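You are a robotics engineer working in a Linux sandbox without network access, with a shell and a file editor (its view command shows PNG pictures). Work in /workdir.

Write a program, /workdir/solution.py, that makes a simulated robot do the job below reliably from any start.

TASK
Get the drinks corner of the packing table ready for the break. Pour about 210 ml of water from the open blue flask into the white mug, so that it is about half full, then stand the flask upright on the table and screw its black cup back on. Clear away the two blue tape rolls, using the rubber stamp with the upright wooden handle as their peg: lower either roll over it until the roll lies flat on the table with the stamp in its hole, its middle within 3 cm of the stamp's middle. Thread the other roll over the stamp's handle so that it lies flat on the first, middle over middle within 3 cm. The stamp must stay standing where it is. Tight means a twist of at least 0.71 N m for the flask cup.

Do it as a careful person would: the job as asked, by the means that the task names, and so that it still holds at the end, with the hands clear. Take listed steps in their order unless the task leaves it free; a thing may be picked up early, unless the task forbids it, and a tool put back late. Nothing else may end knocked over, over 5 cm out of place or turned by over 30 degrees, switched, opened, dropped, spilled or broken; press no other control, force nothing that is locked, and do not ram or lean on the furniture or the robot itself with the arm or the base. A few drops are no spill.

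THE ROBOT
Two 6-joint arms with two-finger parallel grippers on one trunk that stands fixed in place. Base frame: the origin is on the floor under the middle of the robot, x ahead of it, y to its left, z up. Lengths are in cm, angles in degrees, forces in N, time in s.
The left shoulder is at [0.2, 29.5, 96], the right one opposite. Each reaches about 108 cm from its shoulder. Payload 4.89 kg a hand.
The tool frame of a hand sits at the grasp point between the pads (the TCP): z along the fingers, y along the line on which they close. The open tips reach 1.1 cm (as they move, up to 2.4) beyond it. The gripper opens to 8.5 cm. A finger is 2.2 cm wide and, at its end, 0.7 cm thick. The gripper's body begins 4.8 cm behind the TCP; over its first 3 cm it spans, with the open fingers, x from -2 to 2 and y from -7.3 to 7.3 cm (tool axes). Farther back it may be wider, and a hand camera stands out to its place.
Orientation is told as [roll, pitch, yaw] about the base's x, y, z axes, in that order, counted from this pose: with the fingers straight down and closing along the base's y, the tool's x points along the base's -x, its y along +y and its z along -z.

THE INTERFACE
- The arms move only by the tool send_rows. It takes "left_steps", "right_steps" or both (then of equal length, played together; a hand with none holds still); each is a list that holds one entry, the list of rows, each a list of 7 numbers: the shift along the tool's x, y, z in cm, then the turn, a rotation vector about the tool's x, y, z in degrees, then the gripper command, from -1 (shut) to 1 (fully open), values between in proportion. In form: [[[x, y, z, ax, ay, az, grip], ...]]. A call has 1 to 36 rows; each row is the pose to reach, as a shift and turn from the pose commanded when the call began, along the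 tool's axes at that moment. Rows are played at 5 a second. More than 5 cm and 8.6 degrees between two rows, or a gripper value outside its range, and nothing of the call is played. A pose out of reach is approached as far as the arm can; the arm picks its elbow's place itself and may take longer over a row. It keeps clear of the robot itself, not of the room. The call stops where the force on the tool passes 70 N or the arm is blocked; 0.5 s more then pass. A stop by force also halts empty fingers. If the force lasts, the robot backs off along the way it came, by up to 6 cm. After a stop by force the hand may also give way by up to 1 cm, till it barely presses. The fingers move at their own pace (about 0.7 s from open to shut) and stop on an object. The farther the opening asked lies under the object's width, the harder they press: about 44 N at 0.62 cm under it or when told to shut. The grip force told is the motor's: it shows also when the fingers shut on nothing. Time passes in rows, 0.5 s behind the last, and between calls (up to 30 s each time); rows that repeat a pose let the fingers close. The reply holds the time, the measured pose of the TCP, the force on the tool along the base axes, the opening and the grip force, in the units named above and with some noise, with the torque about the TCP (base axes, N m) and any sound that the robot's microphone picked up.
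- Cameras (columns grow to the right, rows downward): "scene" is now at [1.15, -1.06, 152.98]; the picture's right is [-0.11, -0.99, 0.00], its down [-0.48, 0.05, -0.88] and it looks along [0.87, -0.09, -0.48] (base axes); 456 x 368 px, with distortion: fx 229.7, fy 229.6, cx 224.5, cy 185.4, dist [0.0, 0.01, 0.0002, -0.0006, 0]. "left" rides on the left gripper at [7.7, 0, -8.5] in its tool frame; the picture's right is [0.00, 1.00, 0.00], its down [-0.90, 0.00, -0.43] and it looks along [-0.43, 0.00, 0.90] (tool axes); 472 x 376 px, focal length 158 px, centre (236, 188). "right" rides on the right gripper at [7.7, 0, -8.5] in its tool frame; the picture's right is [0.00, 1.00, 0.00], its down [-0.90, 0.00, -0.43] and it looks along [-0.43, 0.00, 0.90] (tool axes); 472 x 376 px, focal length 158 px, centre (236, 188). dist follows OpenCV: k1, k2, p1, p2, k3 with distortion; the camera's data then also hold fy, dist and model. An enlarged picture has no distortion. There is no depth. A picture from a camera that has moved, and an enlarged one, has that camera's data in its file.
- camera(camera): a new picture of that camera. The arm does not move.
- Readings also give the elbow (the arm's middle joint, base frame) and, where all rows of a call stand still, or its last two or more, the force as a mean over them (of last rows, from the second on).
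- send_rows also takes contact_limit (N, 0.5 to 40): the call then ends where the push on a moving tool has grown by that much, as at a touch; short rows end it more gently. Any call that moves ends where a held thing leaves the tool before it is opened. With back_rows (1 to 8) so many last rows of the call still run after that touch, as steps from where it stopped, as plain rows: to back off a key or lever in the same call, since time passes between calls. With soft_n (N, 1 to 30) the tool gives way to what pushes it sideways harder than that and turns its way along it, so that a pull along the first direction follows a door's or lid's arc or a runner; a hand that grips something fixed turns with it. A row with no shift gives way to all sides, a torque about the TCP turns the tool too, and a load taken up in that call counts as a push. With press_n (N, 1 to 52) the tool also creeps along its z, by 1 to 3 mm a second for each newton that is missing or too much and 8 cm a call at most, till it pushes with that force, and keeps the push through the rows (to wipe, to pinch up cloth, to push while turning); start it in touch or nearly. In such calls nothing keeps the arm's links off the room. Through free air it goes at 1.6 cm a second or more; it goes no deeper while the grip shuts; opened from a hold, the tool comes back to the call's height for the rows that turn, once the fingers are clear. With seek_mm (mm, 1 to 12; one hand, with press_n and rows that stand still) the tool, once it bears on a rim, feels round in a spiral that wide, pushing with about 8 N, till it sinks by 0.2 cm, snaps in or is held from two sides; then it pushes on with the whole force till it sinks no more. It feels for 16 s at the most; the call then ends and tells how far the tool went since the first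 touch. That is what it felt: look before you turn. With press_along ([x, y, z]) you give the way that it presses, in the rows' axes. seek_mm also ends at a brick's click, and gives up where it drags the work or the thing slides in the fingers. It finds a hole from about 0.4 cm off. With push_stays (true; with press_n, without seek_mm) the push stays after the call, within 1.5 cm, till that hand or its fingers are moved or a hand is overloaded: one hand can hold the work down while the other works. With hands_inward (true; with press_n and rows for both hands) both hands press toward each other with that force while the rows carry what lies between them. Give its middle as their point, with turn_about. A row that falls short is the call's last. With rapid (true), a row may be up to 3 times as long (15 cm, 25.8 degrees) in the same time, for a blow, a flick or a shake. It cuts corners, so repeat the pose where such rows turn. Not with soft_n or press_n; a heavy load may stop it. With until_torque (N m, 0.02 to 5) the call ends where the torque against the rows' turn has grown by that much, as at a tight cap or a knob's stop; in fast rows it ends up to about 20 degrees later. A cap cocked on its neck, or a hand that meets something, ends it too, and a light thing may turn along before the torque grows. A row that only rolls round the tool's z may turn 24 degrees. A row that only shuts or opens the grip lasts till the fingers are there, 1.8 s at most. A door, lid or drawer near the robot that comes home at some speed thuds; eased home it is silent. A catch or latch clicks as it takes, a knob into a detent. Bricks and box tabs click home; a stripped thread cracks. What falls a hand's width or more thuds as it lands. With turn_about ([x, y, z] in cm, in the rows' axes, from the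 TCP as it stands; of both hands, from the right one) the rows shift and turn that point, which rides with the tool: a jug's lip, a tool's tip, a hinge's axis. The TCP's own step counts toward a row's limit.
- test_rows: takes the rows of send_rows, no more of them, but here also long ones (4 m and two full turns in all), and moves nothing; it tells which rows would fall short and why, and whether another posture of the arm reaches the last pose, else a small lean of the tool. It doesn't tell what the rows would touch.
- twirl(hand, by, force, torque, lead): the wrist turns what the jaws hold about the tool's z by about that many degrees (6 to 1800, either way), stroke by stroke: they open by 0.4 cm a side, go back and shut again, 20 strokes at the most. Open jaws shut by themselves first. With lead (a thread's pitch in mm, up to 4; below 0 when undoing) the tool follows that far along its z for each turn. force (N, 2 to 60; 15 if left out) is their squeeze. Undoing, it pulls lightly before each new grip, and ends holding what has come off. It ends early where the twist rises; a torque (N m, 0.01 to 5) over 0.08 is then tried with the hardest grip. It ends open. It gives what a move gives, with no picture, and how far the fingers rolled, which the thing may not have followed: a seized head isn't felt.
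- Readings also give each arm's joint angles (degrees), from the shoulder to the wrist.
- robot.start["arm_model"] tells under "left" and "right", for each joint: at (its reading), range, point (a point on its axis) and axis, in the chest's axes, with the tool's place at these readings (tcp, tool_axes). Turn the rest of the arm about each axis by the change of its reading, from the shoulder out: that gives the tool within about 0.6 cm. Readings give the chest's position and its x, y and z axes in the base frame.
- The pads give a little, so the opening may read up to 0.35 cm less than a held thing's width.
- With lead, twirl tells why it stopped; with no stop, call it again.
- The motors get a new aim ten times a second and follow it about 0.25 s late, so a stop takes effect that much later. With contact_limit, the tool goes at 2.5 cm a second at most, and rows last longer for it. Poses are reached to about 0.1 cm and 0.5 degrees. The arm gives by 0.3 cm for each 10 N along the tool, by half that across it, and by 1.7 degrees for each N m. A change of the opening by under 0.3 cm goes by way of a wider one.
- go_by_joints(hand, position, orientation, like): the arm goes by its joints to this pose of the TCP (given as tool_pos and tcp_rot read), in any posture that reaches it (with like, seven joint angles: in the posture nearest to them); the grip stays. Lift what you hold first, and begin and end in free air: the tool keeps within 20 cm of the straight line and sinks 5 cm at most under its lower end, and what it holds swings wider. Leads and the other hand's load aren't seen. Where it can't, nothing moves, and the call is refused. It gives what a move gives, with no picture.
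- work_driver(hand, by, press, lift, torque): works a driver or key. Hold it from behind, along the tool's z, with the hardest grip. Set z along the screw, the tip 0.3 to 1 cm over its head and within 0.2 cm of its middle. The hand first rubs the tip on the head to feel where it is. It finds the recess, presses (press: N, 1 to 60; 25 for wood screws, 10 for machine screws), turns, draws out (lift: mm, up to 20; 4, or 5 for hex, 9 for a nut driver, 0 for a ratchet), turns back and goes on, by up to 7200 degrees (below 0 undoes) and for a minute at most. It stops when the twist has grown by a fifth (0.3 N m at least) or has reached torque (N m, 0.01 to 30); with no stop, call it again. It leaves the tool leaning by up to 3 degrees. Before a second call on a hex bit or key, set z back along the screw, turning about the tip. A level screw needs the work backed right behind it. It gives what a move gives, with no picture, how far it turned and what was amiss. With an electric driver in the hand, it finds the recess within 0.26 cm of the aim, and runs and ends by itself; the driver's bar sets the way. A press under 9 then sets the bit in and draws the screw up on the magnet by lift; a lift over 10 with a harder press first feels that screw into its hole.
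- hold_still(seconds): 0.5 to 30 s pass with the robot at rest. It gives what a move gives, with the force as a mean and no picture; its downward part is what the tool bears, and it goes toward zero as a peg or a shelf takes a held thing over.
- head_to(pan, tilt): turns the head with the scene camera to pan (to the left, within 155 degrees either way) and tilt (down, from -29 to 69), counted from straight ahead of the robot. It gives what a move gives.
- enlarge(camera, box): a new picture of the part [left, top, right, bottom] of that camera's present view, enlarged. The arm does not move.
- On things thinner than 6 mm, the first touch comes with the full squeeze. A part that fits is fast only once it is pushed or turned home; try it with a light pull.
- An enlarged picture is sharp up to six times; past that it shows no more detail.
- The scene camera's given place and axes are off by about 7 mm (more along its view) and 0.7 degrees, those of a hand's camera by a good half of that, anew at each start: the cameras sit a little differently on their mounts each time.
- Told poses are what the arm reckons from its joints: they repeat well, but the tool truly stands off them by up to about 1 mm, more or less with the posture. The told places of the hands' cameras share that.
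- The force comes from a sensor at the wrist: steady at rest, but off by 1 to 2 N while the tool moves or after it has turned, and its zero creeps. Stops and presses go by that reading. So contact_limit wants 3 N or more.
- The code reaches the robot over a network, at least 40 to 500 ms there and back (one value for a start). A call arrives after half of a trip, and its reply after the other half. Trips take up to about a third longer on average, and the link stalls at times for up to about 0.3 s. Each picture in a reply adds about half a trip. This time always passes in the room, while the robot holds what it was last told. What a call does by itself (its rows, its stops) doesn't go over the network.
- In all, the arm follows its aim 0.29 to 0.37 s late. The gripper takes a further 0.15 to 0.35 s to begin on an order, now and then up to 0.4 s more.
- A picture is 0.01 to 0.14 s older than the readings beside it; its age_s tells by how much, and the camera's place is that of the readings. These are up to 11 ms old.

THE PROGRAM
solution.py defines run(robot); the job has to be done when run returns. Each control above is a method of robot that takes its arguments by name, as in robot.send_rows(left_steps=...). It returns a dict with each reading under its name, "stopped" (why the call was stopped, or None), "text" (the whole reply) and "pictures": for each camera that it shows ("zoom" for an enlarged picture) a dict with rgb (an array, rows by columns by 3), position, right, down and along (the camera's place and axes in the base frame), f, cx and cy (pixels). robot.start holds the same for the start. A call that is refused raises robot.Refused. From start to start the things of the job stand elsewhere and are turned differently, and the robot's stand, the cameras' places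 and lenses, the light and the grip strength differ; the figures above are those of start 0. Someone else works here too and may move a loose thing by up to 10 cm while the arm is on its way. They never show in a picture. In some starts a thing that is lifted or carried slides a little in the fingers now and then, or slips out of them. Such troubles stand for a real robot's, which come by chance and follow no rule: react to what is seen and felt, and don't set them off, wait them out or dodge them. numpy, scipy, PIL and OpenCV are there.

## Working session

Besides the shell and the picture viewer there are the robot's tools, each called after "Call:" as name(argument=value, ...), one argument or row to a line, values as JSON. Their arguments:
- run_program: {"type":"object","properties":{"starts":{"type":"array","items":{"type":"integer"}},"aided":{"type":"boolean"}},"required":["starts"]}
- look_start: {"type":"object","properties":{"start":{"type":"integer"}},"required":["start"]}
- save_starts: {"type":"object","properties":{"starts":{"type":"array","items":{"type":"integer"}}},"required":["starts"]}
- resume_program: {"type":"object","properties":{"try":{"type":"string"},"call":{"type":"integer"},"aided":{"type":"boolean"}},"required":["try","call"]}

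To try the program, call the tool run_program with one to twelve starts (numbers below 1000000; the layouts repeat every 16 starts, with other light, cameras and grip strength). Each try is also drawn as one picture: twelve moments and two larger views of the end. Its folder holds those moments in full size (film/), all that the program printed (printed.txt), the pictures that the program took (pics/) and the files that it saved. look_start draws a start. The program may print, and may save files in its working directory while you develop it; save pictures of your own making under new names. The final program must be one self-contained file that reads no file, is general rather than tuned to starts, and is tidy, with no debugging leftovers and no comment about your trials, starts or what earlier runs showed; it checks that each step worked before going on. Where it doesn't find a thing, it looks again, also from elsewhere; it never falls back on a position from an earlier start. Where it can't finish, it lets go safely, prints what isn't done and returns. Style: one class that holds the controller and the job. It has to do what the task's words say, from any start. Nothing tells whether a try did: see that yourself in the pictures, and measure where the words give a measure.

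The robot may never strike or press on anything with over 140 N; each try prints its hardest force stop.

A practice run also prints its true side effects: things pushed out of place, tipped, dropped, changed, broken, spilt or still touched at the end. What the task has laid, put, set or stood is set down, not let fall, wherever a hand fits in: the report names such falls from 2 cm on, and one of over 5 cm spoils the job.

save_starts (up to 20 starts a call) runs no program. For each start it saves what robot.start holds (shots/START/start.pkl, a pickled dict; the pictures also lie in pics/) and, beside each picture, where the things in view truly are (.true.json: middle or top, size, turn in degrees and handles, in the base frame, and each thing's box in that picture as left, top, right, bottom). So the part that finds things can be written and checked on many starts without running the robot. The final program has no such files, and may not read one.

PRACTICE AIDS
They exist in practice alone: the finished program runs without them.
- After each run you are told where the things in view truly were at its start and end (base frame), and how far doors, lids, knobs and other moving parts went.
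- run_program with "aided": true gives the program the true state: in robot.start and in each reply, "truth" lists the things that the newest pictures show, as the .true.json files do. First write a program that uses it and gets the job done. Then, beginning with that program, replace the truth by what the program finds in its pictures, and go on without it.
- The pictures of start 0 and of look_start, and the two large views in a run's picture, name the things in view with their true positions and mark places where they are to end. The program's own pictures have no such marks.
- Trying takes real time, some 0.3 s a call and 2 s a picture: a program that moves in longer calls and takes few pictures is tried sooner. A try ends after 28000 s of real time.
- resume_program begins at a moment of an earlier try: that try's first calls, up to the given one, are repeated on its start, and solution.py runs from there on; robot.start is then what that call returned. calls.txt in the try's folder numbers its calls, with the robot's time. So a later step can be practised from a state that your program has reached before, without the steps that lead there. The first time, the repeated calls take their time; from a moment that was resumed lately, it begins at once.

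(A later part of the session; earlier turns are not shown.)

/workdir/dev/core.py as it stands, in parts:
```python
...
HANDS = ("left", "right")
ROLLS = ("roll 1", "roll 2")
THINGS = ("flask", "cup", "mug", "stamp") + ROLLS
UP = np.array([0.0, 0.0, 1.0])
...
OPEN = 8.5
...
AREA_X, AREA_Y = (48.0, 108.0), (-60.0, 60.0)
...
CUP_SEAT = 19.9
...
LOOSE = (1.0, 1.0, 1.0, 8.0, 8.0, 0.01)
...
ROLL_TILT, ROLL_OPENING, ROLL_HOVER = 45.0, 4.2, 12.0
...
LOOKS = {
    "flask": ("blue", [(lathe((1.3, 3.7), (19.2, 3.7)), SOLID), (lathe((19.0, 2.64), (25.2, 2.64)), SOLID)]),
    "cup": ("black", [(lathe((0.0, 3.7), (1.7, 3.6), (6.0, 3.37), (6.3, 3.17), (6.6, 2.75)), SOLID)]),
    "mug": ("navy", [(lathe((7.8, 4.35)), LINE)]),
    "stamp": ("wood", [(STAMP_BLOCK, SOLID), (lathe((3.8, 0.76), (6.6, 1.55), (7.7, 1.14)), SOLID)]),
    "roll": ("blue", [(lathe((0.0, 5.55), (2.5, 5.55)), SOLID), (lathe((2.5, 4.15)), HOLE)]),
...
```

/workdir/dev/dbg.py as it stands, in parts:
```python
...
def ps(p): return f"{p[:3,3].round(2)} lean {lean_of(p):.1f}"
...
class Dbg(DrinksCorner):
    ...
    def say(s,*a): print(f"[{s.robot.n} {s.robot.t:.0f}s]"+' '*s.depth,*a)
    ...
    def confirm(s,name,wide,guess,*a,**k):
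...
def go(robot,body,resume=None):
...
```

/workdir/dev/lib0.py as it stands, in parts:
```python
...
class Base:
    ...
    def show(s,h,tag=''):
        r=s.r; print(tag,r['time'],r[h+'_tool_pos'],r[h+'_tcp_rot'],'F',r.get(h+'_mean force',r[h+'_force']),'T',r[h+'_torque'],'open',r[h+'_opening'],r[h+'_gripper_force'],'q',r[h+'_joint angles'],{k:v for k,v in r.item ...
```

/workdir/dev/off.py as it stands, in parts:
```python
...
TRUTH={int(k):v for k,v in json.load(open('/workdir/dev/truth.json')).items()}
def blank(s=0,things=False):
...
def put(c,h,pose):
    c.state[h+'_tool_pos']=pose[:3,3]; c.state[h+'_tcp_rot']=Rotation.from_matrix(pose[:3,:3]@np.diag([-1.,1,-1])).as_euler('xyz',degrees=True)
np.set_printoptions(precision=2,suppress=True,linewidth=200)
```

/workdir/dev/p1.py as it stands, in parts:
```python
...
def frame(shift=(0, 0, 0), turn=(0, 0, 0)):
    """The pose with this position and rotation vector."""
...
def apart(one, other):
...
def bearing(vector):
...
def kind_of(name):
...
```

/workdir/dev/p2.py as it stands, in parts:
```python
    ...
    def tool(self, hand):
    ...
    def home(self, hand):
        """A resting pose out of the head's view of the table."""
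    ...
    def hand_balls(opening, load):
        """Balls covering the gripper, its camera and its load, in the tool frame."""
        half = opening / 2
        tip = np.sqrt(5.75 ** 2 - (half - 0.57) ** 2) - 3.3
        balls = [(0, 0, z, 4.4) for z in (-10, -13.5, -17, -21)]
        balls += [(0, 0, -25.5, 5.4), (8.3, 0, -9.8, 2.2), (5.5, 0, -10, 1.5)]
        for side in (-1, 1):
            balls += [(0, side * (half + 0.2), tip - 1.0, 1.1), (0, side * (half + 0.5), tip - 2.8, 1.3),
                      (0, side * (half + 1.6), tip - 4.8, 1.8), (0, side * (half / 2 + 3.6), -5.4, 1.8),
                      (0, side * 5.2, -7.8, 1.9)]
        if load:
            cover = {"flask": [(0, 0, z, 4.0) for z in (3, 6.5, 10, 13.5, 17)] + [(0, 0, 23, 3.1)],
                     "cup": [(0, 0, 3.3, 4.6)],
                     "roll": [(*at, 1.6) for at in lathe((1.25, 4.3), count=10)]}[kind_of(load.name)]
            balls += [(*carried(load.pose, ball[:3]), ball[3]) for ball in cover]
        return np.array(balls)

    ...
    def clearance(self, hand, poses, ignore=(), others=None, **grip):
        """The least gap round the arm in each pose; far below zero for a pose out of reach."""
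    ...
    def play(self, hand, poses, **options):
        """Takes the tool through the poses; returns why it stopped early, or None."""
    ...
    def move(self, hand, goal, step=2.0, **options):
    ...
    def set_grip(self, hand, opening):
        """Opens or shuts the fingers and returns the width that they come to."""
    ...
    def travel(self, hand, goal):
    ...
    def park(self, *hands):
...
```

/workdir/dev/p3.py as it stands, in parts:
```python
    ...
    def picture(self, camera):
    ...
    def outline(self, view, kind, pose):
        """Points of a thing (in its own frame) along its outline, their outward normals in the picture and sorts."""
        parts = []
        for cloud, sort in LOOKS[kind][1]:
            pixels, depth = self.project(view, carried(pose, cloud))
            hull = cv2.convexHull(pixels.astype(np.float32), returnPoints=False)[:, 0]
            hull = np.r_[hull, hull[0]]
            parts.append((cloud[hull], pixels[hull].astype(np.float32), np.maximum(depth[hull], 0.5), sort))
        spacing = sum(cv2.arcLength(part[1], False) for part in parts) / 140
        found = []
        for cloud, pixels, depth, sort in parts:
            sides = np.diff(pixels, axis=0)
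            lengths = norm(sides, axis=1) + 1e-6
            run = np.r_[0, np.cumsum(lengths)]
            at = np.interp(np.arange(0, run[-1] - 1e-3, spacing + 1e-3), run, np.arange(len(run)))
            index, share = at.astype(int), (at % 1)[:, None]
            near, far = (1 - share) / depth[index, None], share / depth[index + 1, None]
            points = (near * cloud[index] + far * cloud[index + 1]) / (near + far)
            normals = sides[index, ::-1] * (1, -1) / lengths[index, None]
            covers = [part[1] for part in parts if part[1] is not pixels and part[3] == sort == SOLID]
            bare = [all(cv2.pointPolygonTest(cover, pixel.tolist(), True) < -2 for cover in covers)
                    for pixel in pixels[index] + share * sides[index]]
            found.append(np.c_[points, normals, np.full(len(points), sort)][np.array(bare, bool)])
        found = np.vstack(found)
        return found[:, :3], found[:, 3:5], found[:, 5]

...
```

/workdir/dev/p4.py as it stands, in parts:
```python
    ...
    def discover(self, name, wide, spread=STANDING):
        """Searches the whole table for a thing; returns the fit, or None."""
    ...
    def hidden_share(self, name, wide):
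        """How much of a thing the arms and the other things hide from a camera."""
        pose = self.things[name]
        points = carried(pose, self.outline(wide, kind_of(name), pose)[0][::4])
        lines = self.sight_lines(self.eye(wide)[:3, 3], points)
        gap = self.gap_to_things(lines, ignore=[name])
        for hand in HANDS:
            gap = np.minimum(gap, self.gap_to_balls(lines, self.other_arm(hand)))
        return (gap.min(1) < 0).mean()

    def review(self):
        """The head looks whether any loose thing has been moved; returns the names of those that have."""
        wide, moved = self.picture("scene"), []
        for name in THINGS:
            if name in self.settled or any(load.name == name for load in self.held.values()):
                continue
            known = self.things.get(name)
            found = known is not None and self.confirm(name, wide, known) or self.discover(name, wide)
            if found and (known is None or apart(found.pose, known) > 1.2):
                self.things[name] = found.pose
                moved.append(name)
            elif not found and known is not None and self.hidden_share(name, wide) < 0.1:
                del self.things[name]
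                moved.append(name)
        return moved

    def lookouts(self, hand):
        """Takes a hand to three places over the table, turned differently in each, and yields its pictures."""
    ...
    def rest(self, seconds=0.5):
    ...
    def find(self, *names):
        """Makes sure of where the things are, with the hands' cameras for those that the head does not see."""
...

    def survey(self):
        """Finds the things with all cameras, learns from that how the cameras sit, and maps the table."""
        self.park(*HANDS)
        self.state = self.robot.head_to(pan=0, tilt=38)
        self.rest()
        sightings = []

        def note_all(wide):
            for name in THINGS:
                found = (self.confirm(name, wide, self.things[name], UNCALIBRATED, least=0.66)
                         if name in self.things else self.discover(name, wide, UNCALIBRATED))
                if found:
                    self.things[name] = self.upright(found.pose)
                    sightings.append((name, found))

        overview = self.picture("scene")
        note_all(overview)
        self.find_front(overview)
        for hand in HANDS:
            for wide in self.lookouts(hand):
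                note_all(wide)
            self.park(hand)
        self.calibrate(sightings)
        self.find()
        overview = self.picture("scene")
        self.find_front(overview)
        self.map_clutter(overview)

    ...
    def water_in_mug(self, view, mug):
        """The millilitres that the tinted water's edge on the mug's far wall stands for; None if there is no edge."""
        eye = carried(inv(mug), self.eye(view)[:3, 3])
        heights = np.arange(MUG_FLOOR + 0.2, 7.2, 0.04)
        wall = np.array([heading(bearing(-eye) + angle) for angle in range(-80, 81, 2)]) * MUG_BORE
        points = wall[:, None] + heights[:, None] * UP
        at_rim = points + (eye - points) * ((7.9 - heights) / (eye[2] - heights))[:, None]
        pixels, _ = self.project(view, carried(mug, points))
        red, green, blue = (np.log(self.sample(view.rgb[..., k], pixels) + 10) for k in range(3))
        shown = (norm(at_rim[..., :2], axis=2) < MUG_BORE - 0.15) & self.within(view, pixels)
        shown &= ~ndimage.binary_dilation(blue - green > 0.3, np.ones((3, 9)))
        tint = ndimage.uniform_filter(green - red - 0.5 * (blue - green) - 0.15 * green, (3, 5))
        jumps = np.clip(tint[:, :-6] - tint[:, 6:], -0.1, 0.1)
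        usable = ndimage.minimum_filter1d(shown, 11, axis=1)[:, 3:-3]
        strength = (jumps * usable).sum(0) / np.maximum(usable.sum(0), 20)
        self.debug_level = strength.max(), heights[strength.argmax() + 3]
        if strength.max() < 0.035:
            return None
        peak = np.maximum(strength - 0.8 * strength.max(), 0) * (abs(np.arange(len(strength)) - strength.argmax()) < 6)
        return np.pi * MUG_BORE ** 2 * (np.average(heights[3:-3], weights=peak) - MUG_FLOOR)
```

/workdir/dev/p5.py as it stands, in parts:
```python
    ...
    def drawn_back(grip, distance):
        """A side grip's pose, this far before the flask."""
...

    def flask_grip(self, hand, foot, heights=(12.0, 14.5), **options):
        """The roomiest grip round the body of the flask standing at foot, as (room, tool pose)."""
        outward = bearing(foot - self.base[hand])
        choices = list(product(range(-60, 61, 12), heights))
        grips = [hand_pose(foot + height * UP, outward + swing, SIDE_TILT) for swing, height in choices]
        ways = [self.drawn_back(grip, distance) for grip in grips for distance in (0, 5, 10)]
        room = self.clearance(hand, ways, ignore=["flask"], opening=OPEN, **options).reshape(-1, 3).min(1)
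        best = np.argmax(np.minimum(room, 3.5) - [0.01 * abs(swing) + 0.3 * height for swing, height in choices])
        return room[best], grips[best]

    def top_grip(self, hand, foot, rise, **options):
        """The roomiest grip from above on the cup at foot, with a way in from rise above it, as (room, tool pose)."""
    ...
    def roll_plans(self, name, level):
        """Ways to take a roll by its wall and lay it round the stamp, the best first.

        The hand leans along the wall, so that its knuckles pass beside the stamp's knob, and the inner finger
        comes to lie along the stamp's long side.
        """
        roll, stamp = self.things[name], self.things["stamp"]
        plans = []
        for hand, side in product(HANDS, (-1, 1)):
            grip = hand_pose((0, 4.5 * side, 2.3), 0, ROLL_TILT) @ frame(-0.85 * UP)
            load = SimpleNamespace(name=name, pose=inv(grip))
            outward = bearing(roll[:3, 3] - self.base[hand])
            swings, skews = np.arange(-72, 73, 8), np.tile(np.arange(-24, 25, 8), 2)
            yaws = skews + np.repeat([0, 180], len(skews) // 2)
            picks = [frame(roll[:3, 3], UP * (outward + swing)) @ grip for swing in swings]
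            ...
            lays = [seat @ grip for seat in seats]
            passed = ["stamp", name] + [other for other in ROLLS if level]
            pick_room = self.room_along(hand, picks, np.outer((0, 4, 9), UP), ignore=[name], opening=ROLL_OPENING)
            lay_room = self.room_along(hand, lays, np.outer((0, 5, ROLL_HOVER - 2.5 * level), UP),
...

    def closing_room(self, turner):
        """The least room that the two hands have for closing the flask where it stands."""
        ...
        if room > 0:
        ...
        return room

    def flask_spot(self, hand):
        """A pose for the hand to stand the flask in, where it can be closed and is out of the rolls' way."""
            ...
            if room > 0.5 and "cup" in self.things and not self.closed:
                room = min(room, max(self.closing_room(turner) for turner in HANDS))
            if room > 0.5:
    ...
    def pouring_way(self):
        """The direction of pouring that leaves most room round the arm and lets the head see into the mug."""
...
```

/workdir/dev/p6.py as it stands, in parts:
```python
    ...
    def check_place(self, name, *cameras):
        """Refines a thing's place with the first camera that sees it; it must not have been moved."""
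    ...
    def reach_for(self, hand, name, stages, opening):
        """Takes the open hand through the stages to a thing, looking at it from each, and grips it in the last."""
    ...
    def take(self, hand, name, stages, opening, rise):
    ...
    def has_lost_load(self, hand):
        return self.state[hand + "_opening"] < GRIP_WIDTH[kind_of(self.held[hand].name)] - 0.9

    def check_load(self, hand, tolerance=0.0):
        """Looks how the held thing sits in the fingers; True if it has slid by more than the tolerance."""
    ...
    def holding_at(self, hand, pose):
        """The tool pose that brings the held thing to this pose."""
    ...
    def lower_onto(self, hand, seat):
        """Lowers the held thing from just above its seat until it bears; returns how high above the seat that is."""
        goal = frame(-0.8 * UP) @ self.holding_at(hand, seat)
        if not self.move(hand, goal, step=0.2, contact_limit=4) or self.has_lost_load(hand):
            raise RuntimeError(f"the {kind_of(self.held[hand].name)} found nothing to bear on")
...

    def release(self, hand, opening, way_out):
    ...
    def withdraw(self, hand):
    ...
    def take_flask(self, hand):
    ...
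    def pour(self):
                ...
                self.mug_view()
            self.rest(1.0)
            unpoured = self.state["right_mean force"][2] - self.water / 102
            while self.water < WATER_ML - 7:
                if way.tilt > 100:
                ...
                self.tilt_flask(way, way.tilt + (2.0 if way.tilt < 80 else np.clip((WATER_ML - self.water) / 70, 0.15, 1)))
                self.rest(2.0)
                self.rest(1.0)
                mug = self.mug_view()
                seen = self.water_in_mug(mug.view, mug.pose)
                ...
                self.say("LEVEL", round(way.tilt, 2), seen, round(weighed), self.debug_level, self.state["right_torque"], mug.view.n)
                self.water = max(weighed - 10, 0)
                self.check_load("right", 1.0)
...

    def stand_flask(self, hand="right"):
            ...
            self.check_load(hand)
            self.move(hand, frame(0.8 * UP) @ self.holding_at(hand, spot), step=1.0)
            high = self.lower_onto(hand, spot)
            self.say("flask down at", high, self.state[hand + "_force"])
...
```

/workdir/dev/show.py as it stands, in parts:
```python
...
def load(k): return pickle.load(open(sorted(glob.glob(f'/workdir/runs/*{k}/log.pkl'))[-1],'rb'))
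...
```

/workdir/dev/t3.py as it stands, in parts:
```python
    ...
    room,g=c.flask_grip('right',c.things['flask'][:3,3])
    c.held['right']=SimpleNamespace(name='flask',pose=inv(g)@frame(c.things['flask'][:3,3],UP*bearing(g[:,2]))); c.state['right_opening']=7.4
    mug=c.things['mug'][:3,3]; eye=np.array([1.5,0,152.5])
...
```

View /tmp/m.png

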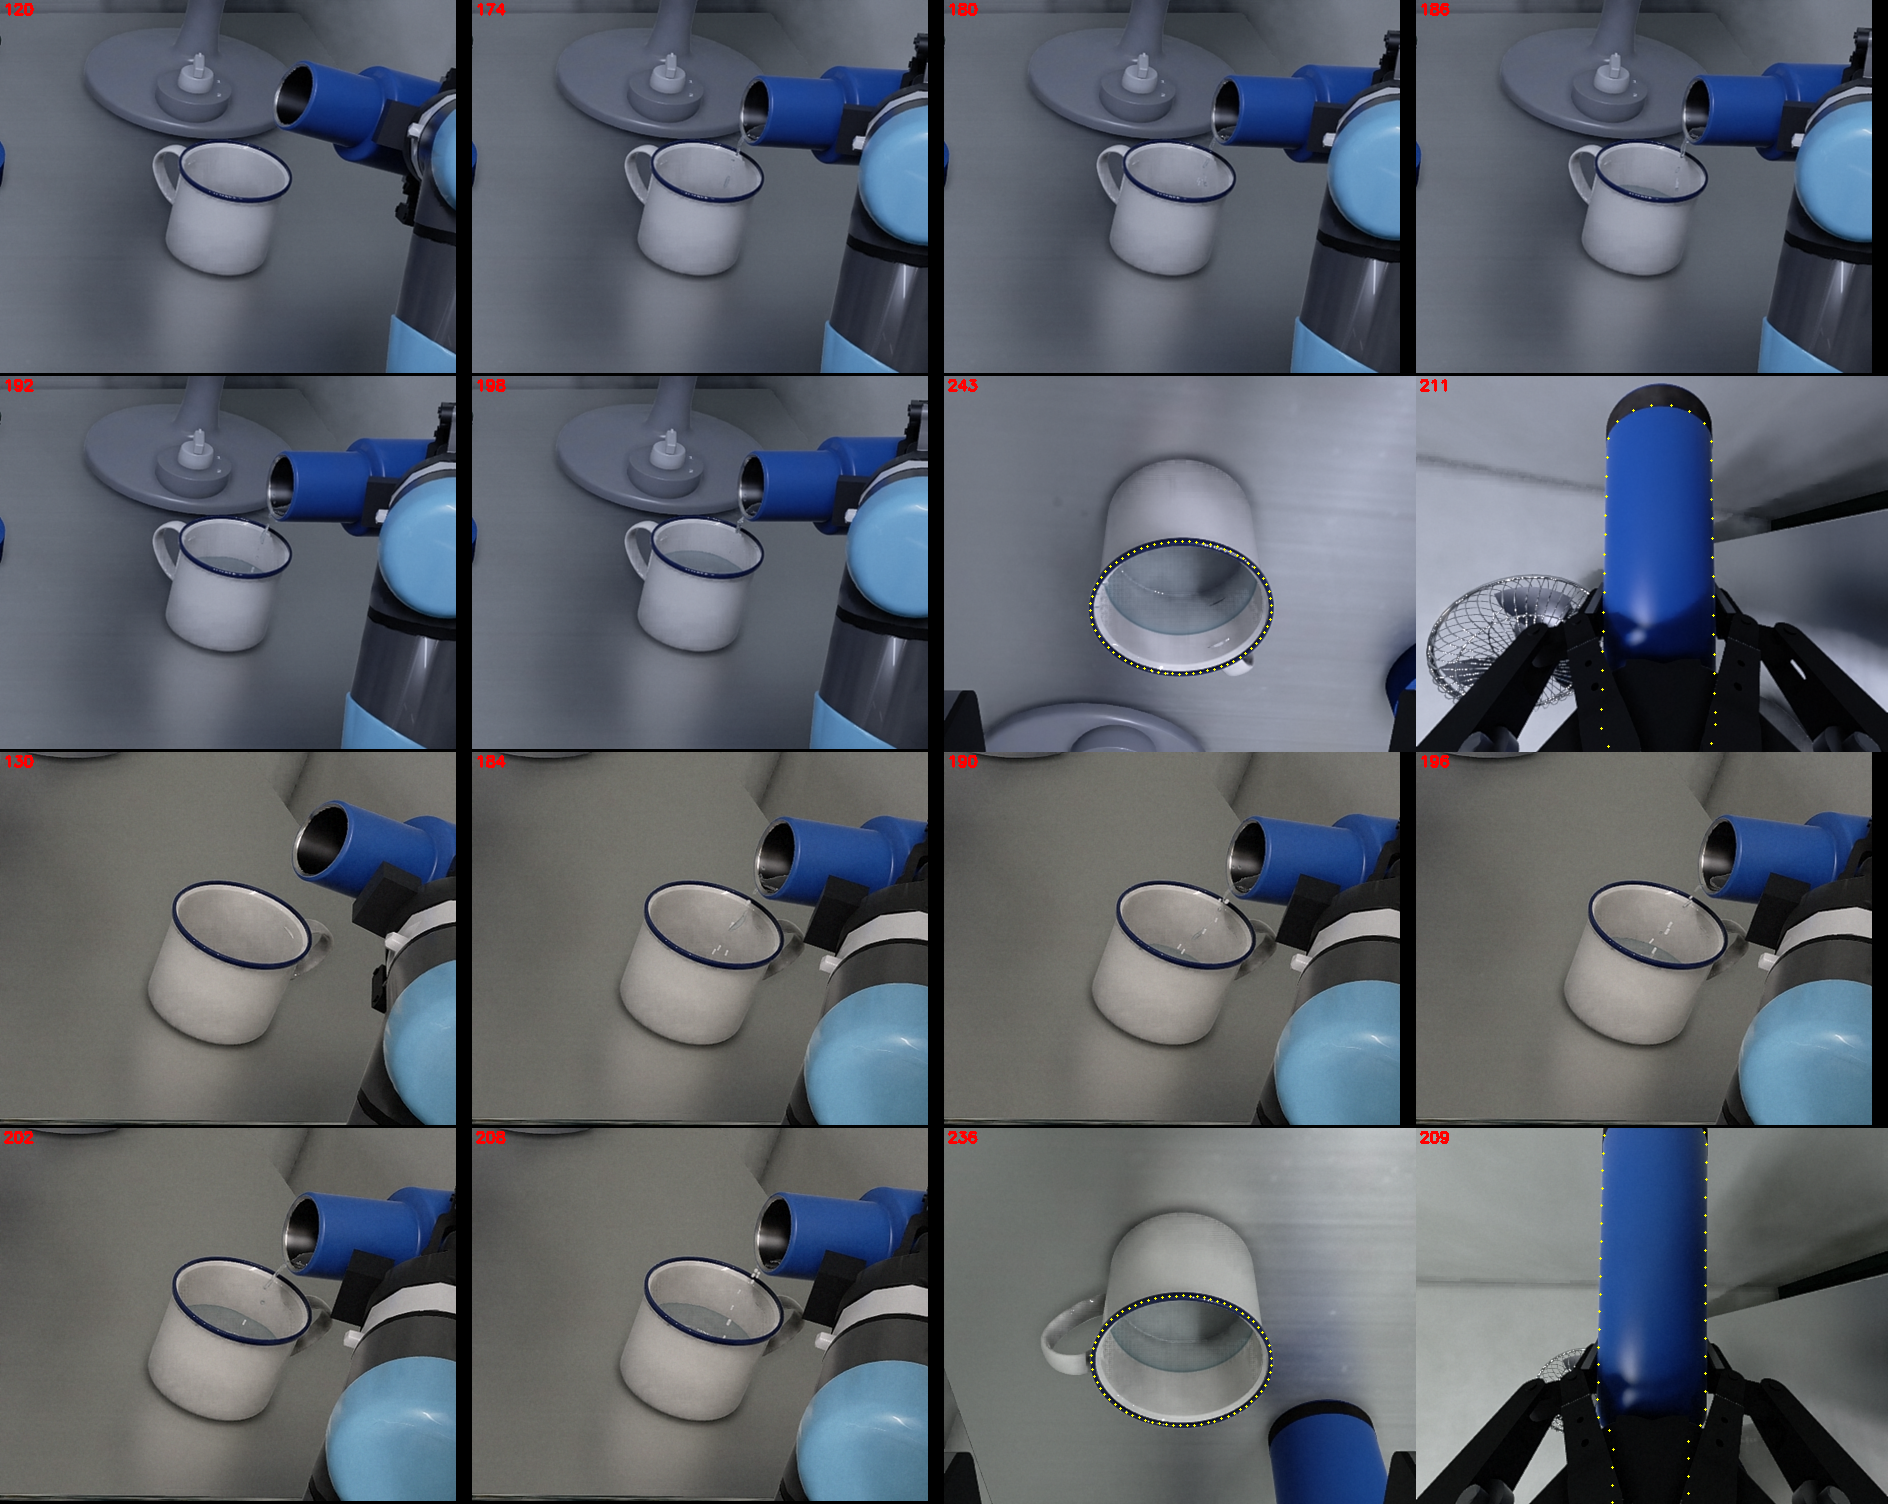

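```bash
cd /workdir/dev && python3 - <<'E'
p=open('p6.py').read()
p=p.replace('''                self.rest(2.0)
                self.rest(1.0)
''','''                self.rest(3.0)
''').replace('''            self.rest(1.0)
            unpoured''','''            self.rest(3.0)
            unpoured''').replace("self.water = max(weighed - 10, 0)","self.water = seen or max(self.water, weighed - 50)").replace("WATER_ML - 7","WATER_ML - 10")
p=p.replace('''            self.move(hand, frame(0.8 * UP) @ self.holding_at(hand, spot), step=1.0)
''','''            self.move(hand, frame(2.5 * UP) @ self.holding_at(hand, spot))
''').replace("step=0.2, contact_limit=4","step=0.25, contact_limit=4")
open('p6.py','w').write(p)
p=open('p4.py').read()
p=p.replace("strength.max() < 0.035","strength.max() < 0.022")
p=p.replace('''        for name in THINGS:
            if name in self.settled or any(load.name == name for load in self.held.values()):
                continue
''','''        for name in self.loose():
''')
p=p.replace('''    def review(self):''','''    def loose(self):
        """The things that are neither held nor in their final place."""
        busy = self.settled | {load.name for load in self.held.values()}
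        return [name for name in THINGS if name not in busy]

    def missing(self):
        return [name for name in self.loose() if name not in self.things]

    def review(self):''')
a=p.index("        for hand in HANDS:\n            if all(name in self.things"); b=p.index("    def survey")
p=p[:a]+'''        for hand in HANDS:
            for wide in self.lookouts(hand) if self.missing() else []:
                for name in self.missing():
                    found = self.discover(name, wide)
                    if found:
                        self.things[name] = found.pose
                if not self.missing():
                    break
            self.park(hand)
        for name in set(names) & set(self.missing()):
            raise RuntimeError(f"the {kind_of(name)} is nowhere to be seen standing on the table")

'''+p[b:]
open('p4.py','w').write(p)
p=open('p3.py').read()
p=p.replace('''        parts = []
        for cloud, sort in LOOKS[kind][1]:''','''        neck_covered = kind == "flask" and "cup" in self.settled
        parts = []
        for cloud, sort in LOOKS[kind][1][:1 if neck_covered else None]:''')
open('p3.py','w').write(p)
p=open('p2.py').read()
p=p.replace('"cup": [(0, 0, 3.3, 4.6)]','"cup": [(0, 0, 3.3, 4.3)]')
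open('p2.py','w').write(p)
p=open('p5.py').read()
a=p.index("    def closing_room"); b=p.index("    def flask_spot")
p=p[:a]+'''    def closing_plan(self):
        """Which hand turns the cup and which one holds the flask, their grips, and the least room they have."""
        foot, plans = self.things["flask"][:3, 3], []
        for turner, holder in (HANDS[::-1], HANDS):
            plan = SimpleNamespace(turner=turner, holder=holder, room=-99.0)
            if holder not in self.held:
                plan.room, plan.turn = self.top_grip(turner, foot + CUP_SEAT * UP, 8, ignore=["flask", "cup"])
            if plan.room > 0 and "cup" in self.loose():
                room, plan.pick = self.top_grip(turner, self.things["cup"][:3, 3], 7, ignore=["cup"])
                plan.room = min(plan.room, room)
            if plan.room > 0:
                room, plan.hold = self.flask_grip(holder, foot, others=self.body(turner, [plan.turn], OPEN)[1][0],
                                                  ignore=["flask", "cup"])
                plan.room = min(plan.room, room)
            plans.append(plan)
        return max(plans, key=lambda plan: min(plan.room, 3.0))

'''+p[b:]
p=p.replace('def flask_grip(self, hand, foot, heights=(12.0, 14.5), **options)','def flask_grip(self, hand, foot, heights=(12.0, 14.5), ignore=("flask",), others=None)')
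p=p.replace('self.clearance(hand, ways, ignore=["flask"], opening=OPEN, **options)','self.clearance(hand, ways, ignore, others, opening=OPEN)')
p=p.replace("max(self.closing_room(turner) for turner in HANDS)","self.closing_plan().room")
p=p.replace('passed = ["stamp", name]','passed = ["stamp", "cup", name]').replace("ignore=[name], opening=ROLL_OPENING",'ignore=["cup", name],\n                                        opening=ROLL_OPENING')
open('p5.py','w').write(p)
E
cat > p7.py <<'E'
    # ---------------------------------------------------------------- the cup

    def shift_flask(self):
        """Stands the flask somewhere better."""
        hand = max(HANDS[::-1], key=lambda hand: min(self.flask_grip(hand, self.things["flask"][:3, 3])[0], 1.0))
        self.take_flask(hand)
        self.stand_flask(hand)

    def close_flask(self):
        """One hand holds the flask while the other puts the cup on and screws it tight."""
        if not self.held:
            self.find("flask", "cup")
            if self.closing_plan().room < 0.3:
                self.shift_flask()
        plan = self.closing_plan()
        self.say("closing", plan.turner, plan.room)
        if plan.room < 0.3:
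            raise RuntimeError("there is no room to close the flask")
        turner, holder, foot = plan.turner, plan.holder, self.things["flask"][:3, 3]
        if "cup" in self.loose():
            self.take(turner, "cup", [frame(rise * UP) @ plan.pick for rise in (9, 4, 0)], OPEN, rise=5)
        self.travel(turner, frame(8 * UP) @ plan.turn)
        self.reach_for(holder, "flask", [self.drawn_back(plan.hold, distance) for distance in (10, 5, 0)], OPEN)
        turn = frame(self.things["flask"][:3, 3] - foot) @ plan.turn
        if turner in self.held:
            self.seat_cup(turner)
        self.way_out[turner] = frame(8 * UP) @ turn
        self.set_grip(turner, OPEN)
        self.move(turner, turn, contact_limit=6)
        self.tighten(turner, holder)
        for hand in (turner, holder):
            self.set_grip(hand, OPEN)
            self.withdraw(hand)
        self.park(holder, turner)
        found = self.confirm("cup", self.picture("scene"), frame(CUP_SEAT * UP) @ self.things["flask"], (0.05, 0.05, 1, 3, 3, 1))
        self.closed = True

    def seat_cup(self, hand):
        self.confirm("flask", self.picture(hand), self.things["flask"], least=0.1)
        self.check_load(hand)
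        yaw = bearing((self.tool(hand) @ self.held[hand].pose)[:, 0])
        seat = frame(self.things["flask"][:3, 3] + CUP_SEAT * UP, UP * yaw)
        self.move(hand, frame(6.5 * UP) @ self.holding_at(hand, seat))
        high = self.lower_onto(hand, seat)
        self.say("cup down at", high, self.state[hand + "_force"])
        if high > 1.5:
            self.move(hand, frame(8 * UP) @ self.holding_at(hand, seat))
            raise RuntimeError("the cup caught on the flask's neck")
        self.held.pop(hand)
        self.things.pop("cup")
        self.settled.add("cup")

    def tighten(self, hand, holder):
        def show(tag):
            self.say(tag, *[self.state.get(h + k) for h in (hand, holder) for k in ("_tool_pos", "_tcp_rot", "_force", "_torque")], self.state[hand + "_opening"], self.state[hand + "_joint angles"][-1], self.state.get("fingers rolled"), self.state.get("strokes"))
        show("before")
        self.state = self.robot.twirl(hand=hand, by=720, force=15, lead=3)
        show("twirled")
        self.set_grip(hand, 0)
        show("gripped")
        for _ in range(3):
            stopped = self.play(hand, [self.tool(hand) @ frame(turn=UP * angle) for angle in range(1, 37)], until_torque=0.4)
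            show("slow")
            if stopped:
                break
        for _ in range(30):
            self.play(hand, [self.tool(hand) @ frame(turn=UP * 1.5)] * 3)
            show("step")
            if abs(self.state[hand + "_torque"][2]) > 0.95:
                break

    # ---------------------------------------------------------------- the rolls

    def choose_roll(self, level):
        """The best plan for the next roll. One that lies close to the stamp must be the first."""
        names = [name for name in ROLLS if name not in self.settled]
        nearest = min(names, key=lambda name: apart(self.things[name], self.things["stamp"]))
        if apart(self.things[nearest], self.things["stamp"]) < 13:
            names = [nearest]
        return max((self.roll_plans(name, level)[0] for name in names), key=lambda plan: plan.merit)

    def lay_roll(self):
        level = len(self.settled.intersection(ROLLS))
        self.find("stamp", *ROLLS)
        plan = self.choose_roll(level)
        self.say("roll plan", plan.name, plan.hand, plan.room)
        if plan.room < 0.3:
            raise RuntimeError("there is no room to move the roll")
        hand, stamp = plan.hand, self.things["stamp"]
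        self.take(hand, plan.name, [frame(rise * UP) @ plan.grip for rise in (9, 4, 0)], ROLL_OPENING, rise=5)
        hover = frame((ROLL_HOVER - 2.5 * level) * UP)
        self.travel(hand, hover @ self.holding_at(hand, plan.seat))
        self.check_place("stamp", hand, "scene")
        self.check_load(hand)
        seat = frame(self.things["stamp"][:3, 3] - stamp[:3, 3]) @ plan.seat
        self.move(hand, frame(-2.5 * UP) @ hover @ self.holding_at(hand, seat))
        self.check_load(hand)
        high = self.lower_onto(hand, seat)
        self.say("roll down at", high, self.state[hand + "_force"])
        self.check_load(hand)
        if high > 0.8:
            self.move(hand, hover @ self.holding_at(hand, seat))
            raise RuntimeError("the roll caught on the stamp")
        self.release(hand, 2.8, hover @ self.tool(hand))
        self.withdraw(hand)
        found = self.confirm(plan.name, self.picture(hand), seat, LOOSE)
        self.confirm("stamp", self.picture(hand), stamp, least=0.1)
        self.settled.add(plan.name)
        self.park(hand)

E
sh build.sh
cat > t2.py <<'E'
from off import *
for s in map(int,sys.argv[1:] or range(16)):
    c=blank(s,True); f=c.front
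    for h in HANDS: put(c,h,c.home(h))
    c.picture=lambda cam: SimpleNamespace(camera='scene',told=frame((1.5,0,152.5)))
    X,Y=np.meshgrid(np.arange(*AREA_X),np.arange(*AREA_Y),indexing='ij'); ty=TRUTH[s]['table'][1]
    c.clutter=ndimage.distance_transform_edt(~((X>f+3)&(X<f+33)&(Y>ty-3.5)))-.5
    t=time.time()
    room,g=c.flask_grip('right',c.things['flask'][:3,3])
    c.held['right']=SimpleNamespace(name='flask',pose=inv(g)@frame(c.things['flask'][:3,3],UP*bearing(g[:,2]))); c.state['right_opening']=7.4
    out=f"{s} grip {room:.1f} az{bearing(g[:,2]):.0f} h{g[2,3]-90:.0f}"
    try:
        w=c.pouring_way(); out+=f"| pour {w.side} {w.azimuth} {w.spin}"
    except RuntimeError as e: out+=str(e)
    try:
        g=c.flask_spot('right'); c.held={}; c.things['flask']=frame((*g[:2,3],90)); P=c.closing_plan(); out+=f"| spot {g[:2,3].round()} close {P.turner} {P.room:.1f} h{P.hold[2,3]-90}"
    except RuntimeError as e: out+=str(e)
    c.held={}; c.settled.add('cup'); del c.things['cup']
    for level in (0,1):
        p=c.choose_roll(level); out+=f" | {p.name} {p.hand} {p.room:.1f}"; c.settled.add(p.name); c.things[p.name]=p.seat
    print(out,round(time.time()-t,1))
E
python3 t2.py; cd ..; cat > solution.py <<'E'
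import sys; sys.path.insert(0,'/workdir/dev')
from dbg import *
def body(c):
    c.close_flask(); c.lay_roll(); c.lay_roll()
def run(robot): go(robot,body,('013_start18',239))
E
```

```text
0 grip 4.9 az38 h12| pour -1 90 22| spot [ 61. -27.] close right 3.8 h12.0 | roll 1 left 3.8 | roll 2 left 3.5 0.6
1 grip 12.5 az26 h12| pour -1 98 22| spot [ 61. -21.] close right 3.7 h12.0 | roll 1 left 4.1 | roll 2 left 3.5 0.6
2 grip 5.3 az18 h12| pour -1 90 22| spot [ 66. -25.] close right 3.4 h12.0 | roll 2 left 4.6 | roll 1 left 4.0 0.6
3 grip 9.3 az32 h12| pour -1 74 12| spot [ 72. -24.] close right 3.5 h12.0 | roll 2 left 3.1 | roll 1 left 0.2 0.7
4 grip 3.5 az-9 h12| pour -1 170 12there is no good place for the flask | roll 1 left 3.6 | roll 2 left 2.1 0.5
5 grip 5.2 az10 h12| pour -1 162 12| spot [ 75. -18.] close right 3.6 h12.0 | roll 2 left 3.0 | roll 1 left 3.0 0.6
6 grip 3.6 az19 h12| pour -1 74 32| spot [ 68. -29.] close right 3.5 h12.0 | roll 1 left 2.7 | roll 2 left 2.7 0.5
7 grip 8.6 az29 h12| pour -1 90 22| spot [ 64. -23.] close right 2.9 h12.0 | roll 1 left 0.5 | roll 2 left 0.5 0.6
8 grip 8.9 az22 h12| pour -1 82 12| spot [ 66. -24.] close right 3.4 h12.0 | roll 2 left 5.4 | roll 1 left 3.3 0.8
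9 grip 3.5 az34 h12| pour -1 98 12| spot [ 75. -29.] close right 3.7 h12.0 | roll 2 left 3.8 | roll 1 left 1.6 0.8
10 grip 3.6 az16 h12| pour -1 122 22| spot [68. -4.] close right 1.7 h12.0 | roll 1 left 1.4 | roll 2 right 0.7 0.6
11 grip 3.5 az16 h12| pour -1 98 22| spot [72. 13.] close left 3.3 h12.0 | roll 2 right 2.0 | roll 1 right 1.2 0.7
12 grip 9.1 az31 h12| pour -1 98 22| spot [ 72. -13.] close right 3.1 h12.0 | roll 1 left 1.9 | roll 2 left -1.1 0.7
13 grip 4.8 az50 h12| pour -1 98 12| spot [61. -5.] close left 3.5 h12.0 | roll 1 left 1.4 | roll 2 left 1.4 0.6
14 grip 3.5 az33 h12| pour -1 122 12| spot [ 78. -30.] close right 2.9 h12.0 | roll 1 left 0.7 | roll 2 left 1.0 0.8
15 grip 10.6 az29 h12| pour -1 90 22| spot [ 64. -25.] close right 3.9 h12.0 | roll 2 left 4.4 | roll 1 left 3.3 0.6
```

Call:
resume_program(
  try="013_start18",
  call=239,
  aided=true,
)

```text
start 18: the program ran to its end; ended at 259 s after 43 calls; force stops 0; side effects: flask is still touched; flask/cap is still touched; picture: runs/014_start18/film.png
truly, at the start (base frame, cm): vacuum flask middle [79.2, -18.8, 102.6], turned -73.0 degrees; enamel mug middle [85.1, -34.3, 94.0], turned 37.0 degrees; packing table top top [92.8, 38.0, 90.0], turned -90.0 degrees; masking tape middle [89.3, 6.3, 91.2], turned 91.0 degrees; masking tape middle [95.5, -13.2, 91.2], turned -75.0 degrees
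truly, at the end (base frame, cm): vacuum flask middle [65.8, -24.9, 102.6], turned -79.0 degrees; enamel mug middle [85.1, -34.3, 94.0], turned 37.0 degrees; packing table top top [92.8, 38.0, 90.0], turned -90.0 degrees; masking tape middle [89.3, 6.3, 91.2], turned 91.0 degrees; masking tape middle [95.5, -13.2, 91.2], turned -75.0 degrees; flask cup middle [66.1, -24.7, 120.9], turned 158.0 degrees; desk fan vanes middle [107.8, -39.1, 116.5], turned to 0.0 degrees (shut 0.0, open 180.0)
truly, parts that move: sandal strap turns from 0 (shut) to 125 (open) degrees: -0 at the start, -0 to -0 on the way, -0 at the end; sandal strap turns from 0 (shut) to 125 (open) degrees: -0 at the start, -0 to -0 on the way, -0 at the end; desk fan vanes turns from 0 (shut) to 180 (open) degrees: 0 at the start, 0 to 0 on the way, 0 at the end; desk fan speed dial turns from 0 (shut) to 120 (open) degrees: 0 at the start, 0 to 0 on the way, 0 at the end; sandal strap turns from 0 (shut) to 125 (open) degrees: -0 at the start, -0 to -0 on the way, -0 at the end
```

```bash
cd /workdir && grep -v "confirm.* scene" runs/014*/out.txt | cut -c1-260
```

```text
[239 213s] > close_flask
[239 213s]  > find flask cup
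[239 213s]   > travel left [ 35.    50.   129.99] lean 180.0
[239 213s]   > travel right [ 35.   -50.   129.99] lean 180.0
[239 213s]   > review
[243 213s]    confirm mug NOT SEEN
[247 213s]    confirm mug NOT SEEN
[248 213s]    confirm mug NOT SEEN
[251 213s]   > travel left [ 35.    50.   129.99] lean 180.0
[251 213s]   > travel right [ 35.   -50.   129.99] lean 180.0
[251 213s]  closing right 3.3958452132316648
[251 213s]  > take right cup  8.5
[251 213s]   > travel right [ 68.08   4.84 103.7 ] lean 180.0
[254 222s]   confirm cup right [68.14  4.81 89.93] lean 0.0 yaw -0 sup 0.99 err [ 0.14 -0.19 -0.07]
[257 225s]   confirm cup right [68.15  4.81 89.93] lean 0.0 yaw -0 sup 0.98 err [ 0.15 -0.19 -0.07]
[260 228s]   confirm cup right [68.16  4.82 89.94] lean 0.0 yaw -0 sup 0.95 err [ 0.16 -0.18 -0.06]
[264 234s]   in hand cup right [68.38  4.68 95.18] lean 7.9 yaw -0 sup 0.78 err [-0.14 -0.44  0.15]
[264 234s]  > travel right [ 65.85 -24.87 122.6 ] lean 180.0
[265 239s]  > travel left [ 57.78 -18.97 101.9 ] lean 118.0
[268 244s]  confirm flask left [ 65.98 -25.06  89.91] lean 0.0 yaw -0 sup 0.78 err [ 0.28 -0.36 -0.04]
[271 247s]  confirm flask left [ 65.91 -25.05  89.91] lean 0.0 yaw -0 sup 0.78 err [ 0.21 -0.35 -0.04]
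[274 250s]  confirm flask left [ 65.84 -25.04  89.91] lean 0.0 yaw -0 sup 0.77 err [ 0.04 -0.24 -0.14]
[278 254s]  confirm flask right [ 65.77 -25.19  89.9 ] lean 0.0 yaw 0 sup 0.21 err [-0.03 -0.29 -0.15]
[279 254s]  in hand cup right [ 65.95 -25.02 117.96] lean 8.7 yaw -21 sup 0.77 err [-0.22 -0.3   0.12]
   [281] send_rows STOP stopped in row 6 (right hand): the force on the tool changed by as much as was asked; the commanded pose now l
[281 258s]  cup down at 6.069396900403802 [-0.4, 0.4, 0.3]
[282 259s]  !! close_flask the cup caught on the flask's neck
Traceback (most recent call last):
  File "/workdir/dev/dbg.py", line 65, in go
    try: body(c)
         ~~~~^^^
  File "solution.py", line 4, in body
    c.close_flask(); c.lay_roll(); c.lay_roll()
    ~~~~~~~~~~~~~^^
  File "/workdir/dev/dbg.py", line 49, in g
    try: return f(s,*a,**k)
                ~^^^^^^^^^^
  File "/workdir/dev/core.py", line 1015, in close_flask
    self.seat_cup(turner)
    ~~~~~~~~~~~~~^^^^^^^^
  File "/workdir/dev/core.py", line 1037, in seat_cup
    raise RuntimeError("the cup caught on the flask's neck")
RuntimeError: the cup caught on the flask's neck
[282 259s] END cpu 5
```

```bash
cd /workdir && python3 dev/show.py 014_start18 3 1.3 259 260 264 277 278 279; grep -n "" runs/014*/calls.txt | tail -4 | cut -c1-600
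```

```text
279:279 254.1 s camera
280:280 255.9 s send_rows
281:281 257.6 s send_rows
282:282 259.1 s send_rows
```

View /tmp/m.png

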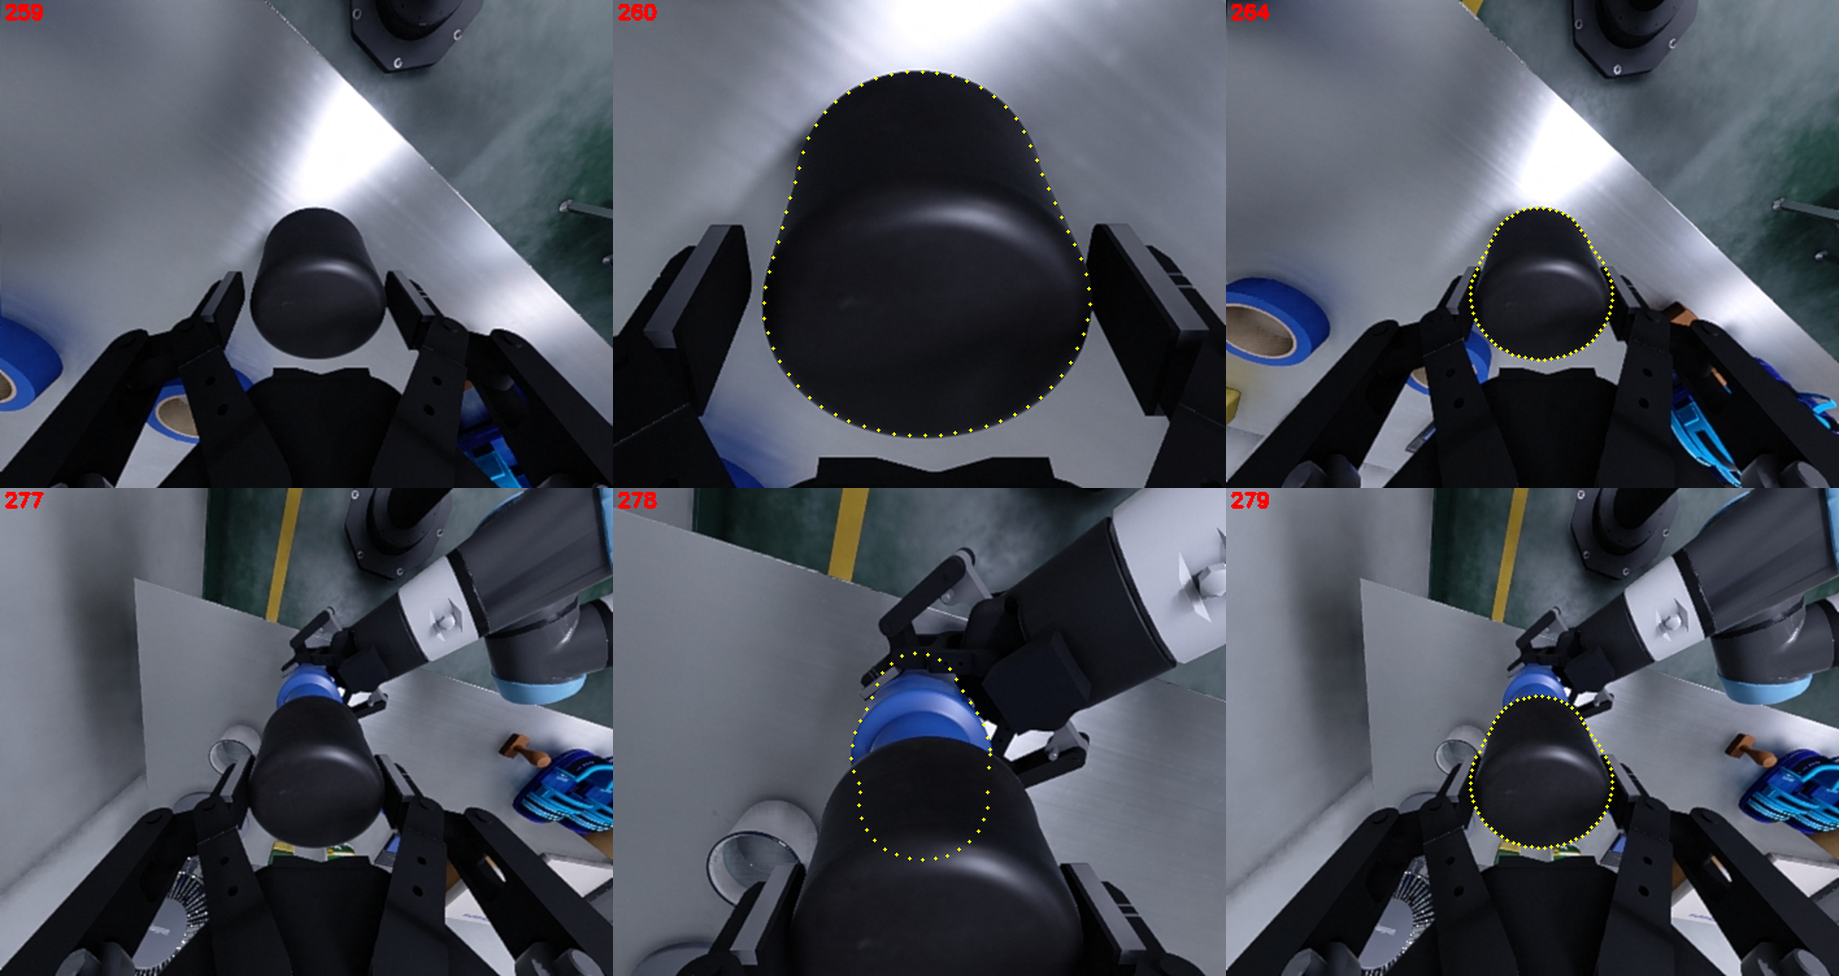

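```bash
cd /workdir && cat > solution.py <<'E'
import sys; sys.path.insert(0,'/workdir/dev')
from dbg import *
def body(c):
    c.opening['left']=0
    T=c.tool('right'); L=c.tool('left'); c.say(ps(T),ps(L))
    T[:3,3]=(L[0,3],L[1,3],120.8)
    for d in [(0,0),(.2,0),(.4,0),(.6,0),(-.2,0),(-.4,0),(-.6,0),(0,.2),(0,.4),(0,.6),(0,-.2),(0,-.4),(0,-.6)]:
        P=frame((*d,0))@T
        c.move('right',P)
        st=c.move('right',frame(-7*UP)@P,step=.25,contact_limit=5)
        c.say('OFF',d,c.state['right_tool_pos'],c.state['right_force'],st)
        c.move('right',P)
    c.check_load('right')
def run(robot): go(robot,body,('014_start18',265))
E
```

```text
(no output)
```

Call:
resume_program(
  try="014_start18",
  call=279,
  aided=true,
)

```text
start 18: the program ran to its end; ended at 324 s after 40 calls; force stops 0; side effects: flask is still touched; flask/cap is still touched; picture: runs/015_start18/film.png
truly, at the start (base frame, cm): vacuum flask middle [79.2, -18.8, 102.6], turned -73.0 degrees; enamel mug middle [85.1, -34.3, 94.0], turned 37.0 degrees; packing table top top [92.8, 38.0, 90.0], turned -90.0 degrees; masking tape middle [89.3, 6.3, 91.2], turned 91.0 degrees; masking tape middle [95.5, -13.2, 91.2], turned -75.0 degrees
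truly, at the end (base frame, cm): vacuum flask middle [65.8, -25.0, 102.7], turned -79.0 degrees; enamel mug middle [85.1, -34.3, 94.0], turned 37.0 degrees; packing table top top [92.8, 38.0, 90.0], turned -90.0 degrees; masking tape middle [89.3, 6.3, 91.2], turned 91.0 degrees; masking tape middle [95.5, -13.2, 91.2], turned -75.0 degrees; flask cup middle [66.0, -25.5, 119.4], turned 159.0 degrees; desk fan speed dial middle [105.1, -38.4, 94.7], turned to 0.0 degrees (shut 0.0, open 120.0); desk fan vanes middle [107.8, -39.1, 116.5], turned to 0.0 degrees (shut 0.0, open 180.0)
truly, parts that move: sandal strap turns from 0 (shut) to 125 (open) degrees: -0 at the start, -0 to -0 on the way, -0 at the end; desk fan vanes turns from 0 (shut) to 180 (open) degrees: 0 at the start, 0 to 0 on the way, 0 at the end; desk fan speed dial turns from 0 (shut) to 120 (open) degrees: 0 at the start, 0 to 0 on the way, 0 at the end
```

```bash
cd /workdir && grep -v STOP runs/015*/out.txt | cut -c1-300
```

```text
[265 254s] [ 65.77 -24.9  122.51] lean 179.8 [ 65.89 -24.99 101.91] lean 118.1
[267 262s] OFF (0, 0) [65.87, -25.01, 114.99] [-2.2, 0.2, 0.5] stopped in row 28 (right hand): the force on the tool changed by as much as was asked; the commanded pose now lies on the row's line, as far along as the tool got
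[270 270s] OFF (0.2, 0) [66.08, -25.03, 115.52] [-0.6, -0.3, -0.4] stopped in row 25 (right hand): the force on the tool changed by as much as was asked; the commanded pose now lies on the row's line, as far along as the tool got
[273 275s] OFF (0.4, 0) [66.27, -24.97, 120.01] [0.1, 0.2, -0.4] stopped in row 7 (right hand): the force on the tool changed by as much as was asked; the commanded pose now lies on the row's line, as far along as the tool got
[276 280s] OFF (0.6, 0) [66.46, -24.95, 120.04] [0.3, -0.3, 0.4] stopped in row 7 (right hand): the force on the tool changed by as much as was asked; the commanded pose now lies on the row's line, as far along as the tool got
[279 284s] OFF (-0.2, 0) [65.65, -24.94, 120.02] [0.1, -0.4, 0.6] stopped in row 7 (right hand): the force on the tool changed by as much as was asked; the commanded pose now lies on the row's line, as far along as the tool got
[282 288s] OFF (-0.4, 0) [65.49, -25.0, 120.02] [-0.1, 0.2, 1.2] stopped in row 7 (right hand): the force on the tool changed by as much as was asked; the commanded pose now lies on the row's line, as far along as the tool got
[285 292s] OFF (-0.6, 0) [65.26, -24.98, 120.01] [0.0, -0.4, 1.4] stopped in row 7 (right hand): the force on the tool changed by as much as was asked; the commanded pose now lies on the row's line, as far along as the tool got
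[288 297s] OFF (0, 0.2) [65.87, -24.76, 120.01] [0.1, 0.2, 0.3] stopped in row 7 (right hand): the force on the tool changed by as much as was asked; the commanded pose now lies on the row's line, as far along as the tool got
[291 301s] OFF (0, 0.4) [65.87, -24.6, 120.02] [0.4, 0.3, 1.6] stopped in row 7 (right hand): the force on the tool changed by as much as was asked; the commanded pose now lies on the row's line, as far along as the tool got
[294 305s] OFF (0, 0.6) [65.86, -24.41, 120.0] [0.5, -0.2, 1.2] stopped in row 7 (right hand): the force on the tool changed by as much as was asked; the commanded pose now lies on the row's line, as far along as the tool got
[297 313s] OFF (0, -0.2) [65.88, -25.09, 114.99] [-0.2, 2.0, 0.5] stopped in row 28 (right hand): the force on the tool changed by as much as was asked; the commanded pose now lies on the row's line, as far along as the tool got
[300 318s] OFF (0, -0.4) [65.84, -25.34, 119.99] [-0.1, -0.1, 0.9] stopped in row 7 (right hand): the force on the tool changed by as much as was asked; the commanded pose now lies on the row's line, as far along as the tool got
[303 323s] OFF (0, -0.6) [65.87, -25.56, 120.01] [-0.1, -0.1, 1.2] stopped in row 7 (right hand): the force on the tool changed by as much as was asked; the commanded pose now lies on the row's line, as far along as the tool got
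[305 324s] in hand cup right [ 66.14 -25.7  116.28] lean 8.5 yaw -21 sup 0.76 err [-0.21 -0.39  0.15]
[305 324s] END cpu 1
```

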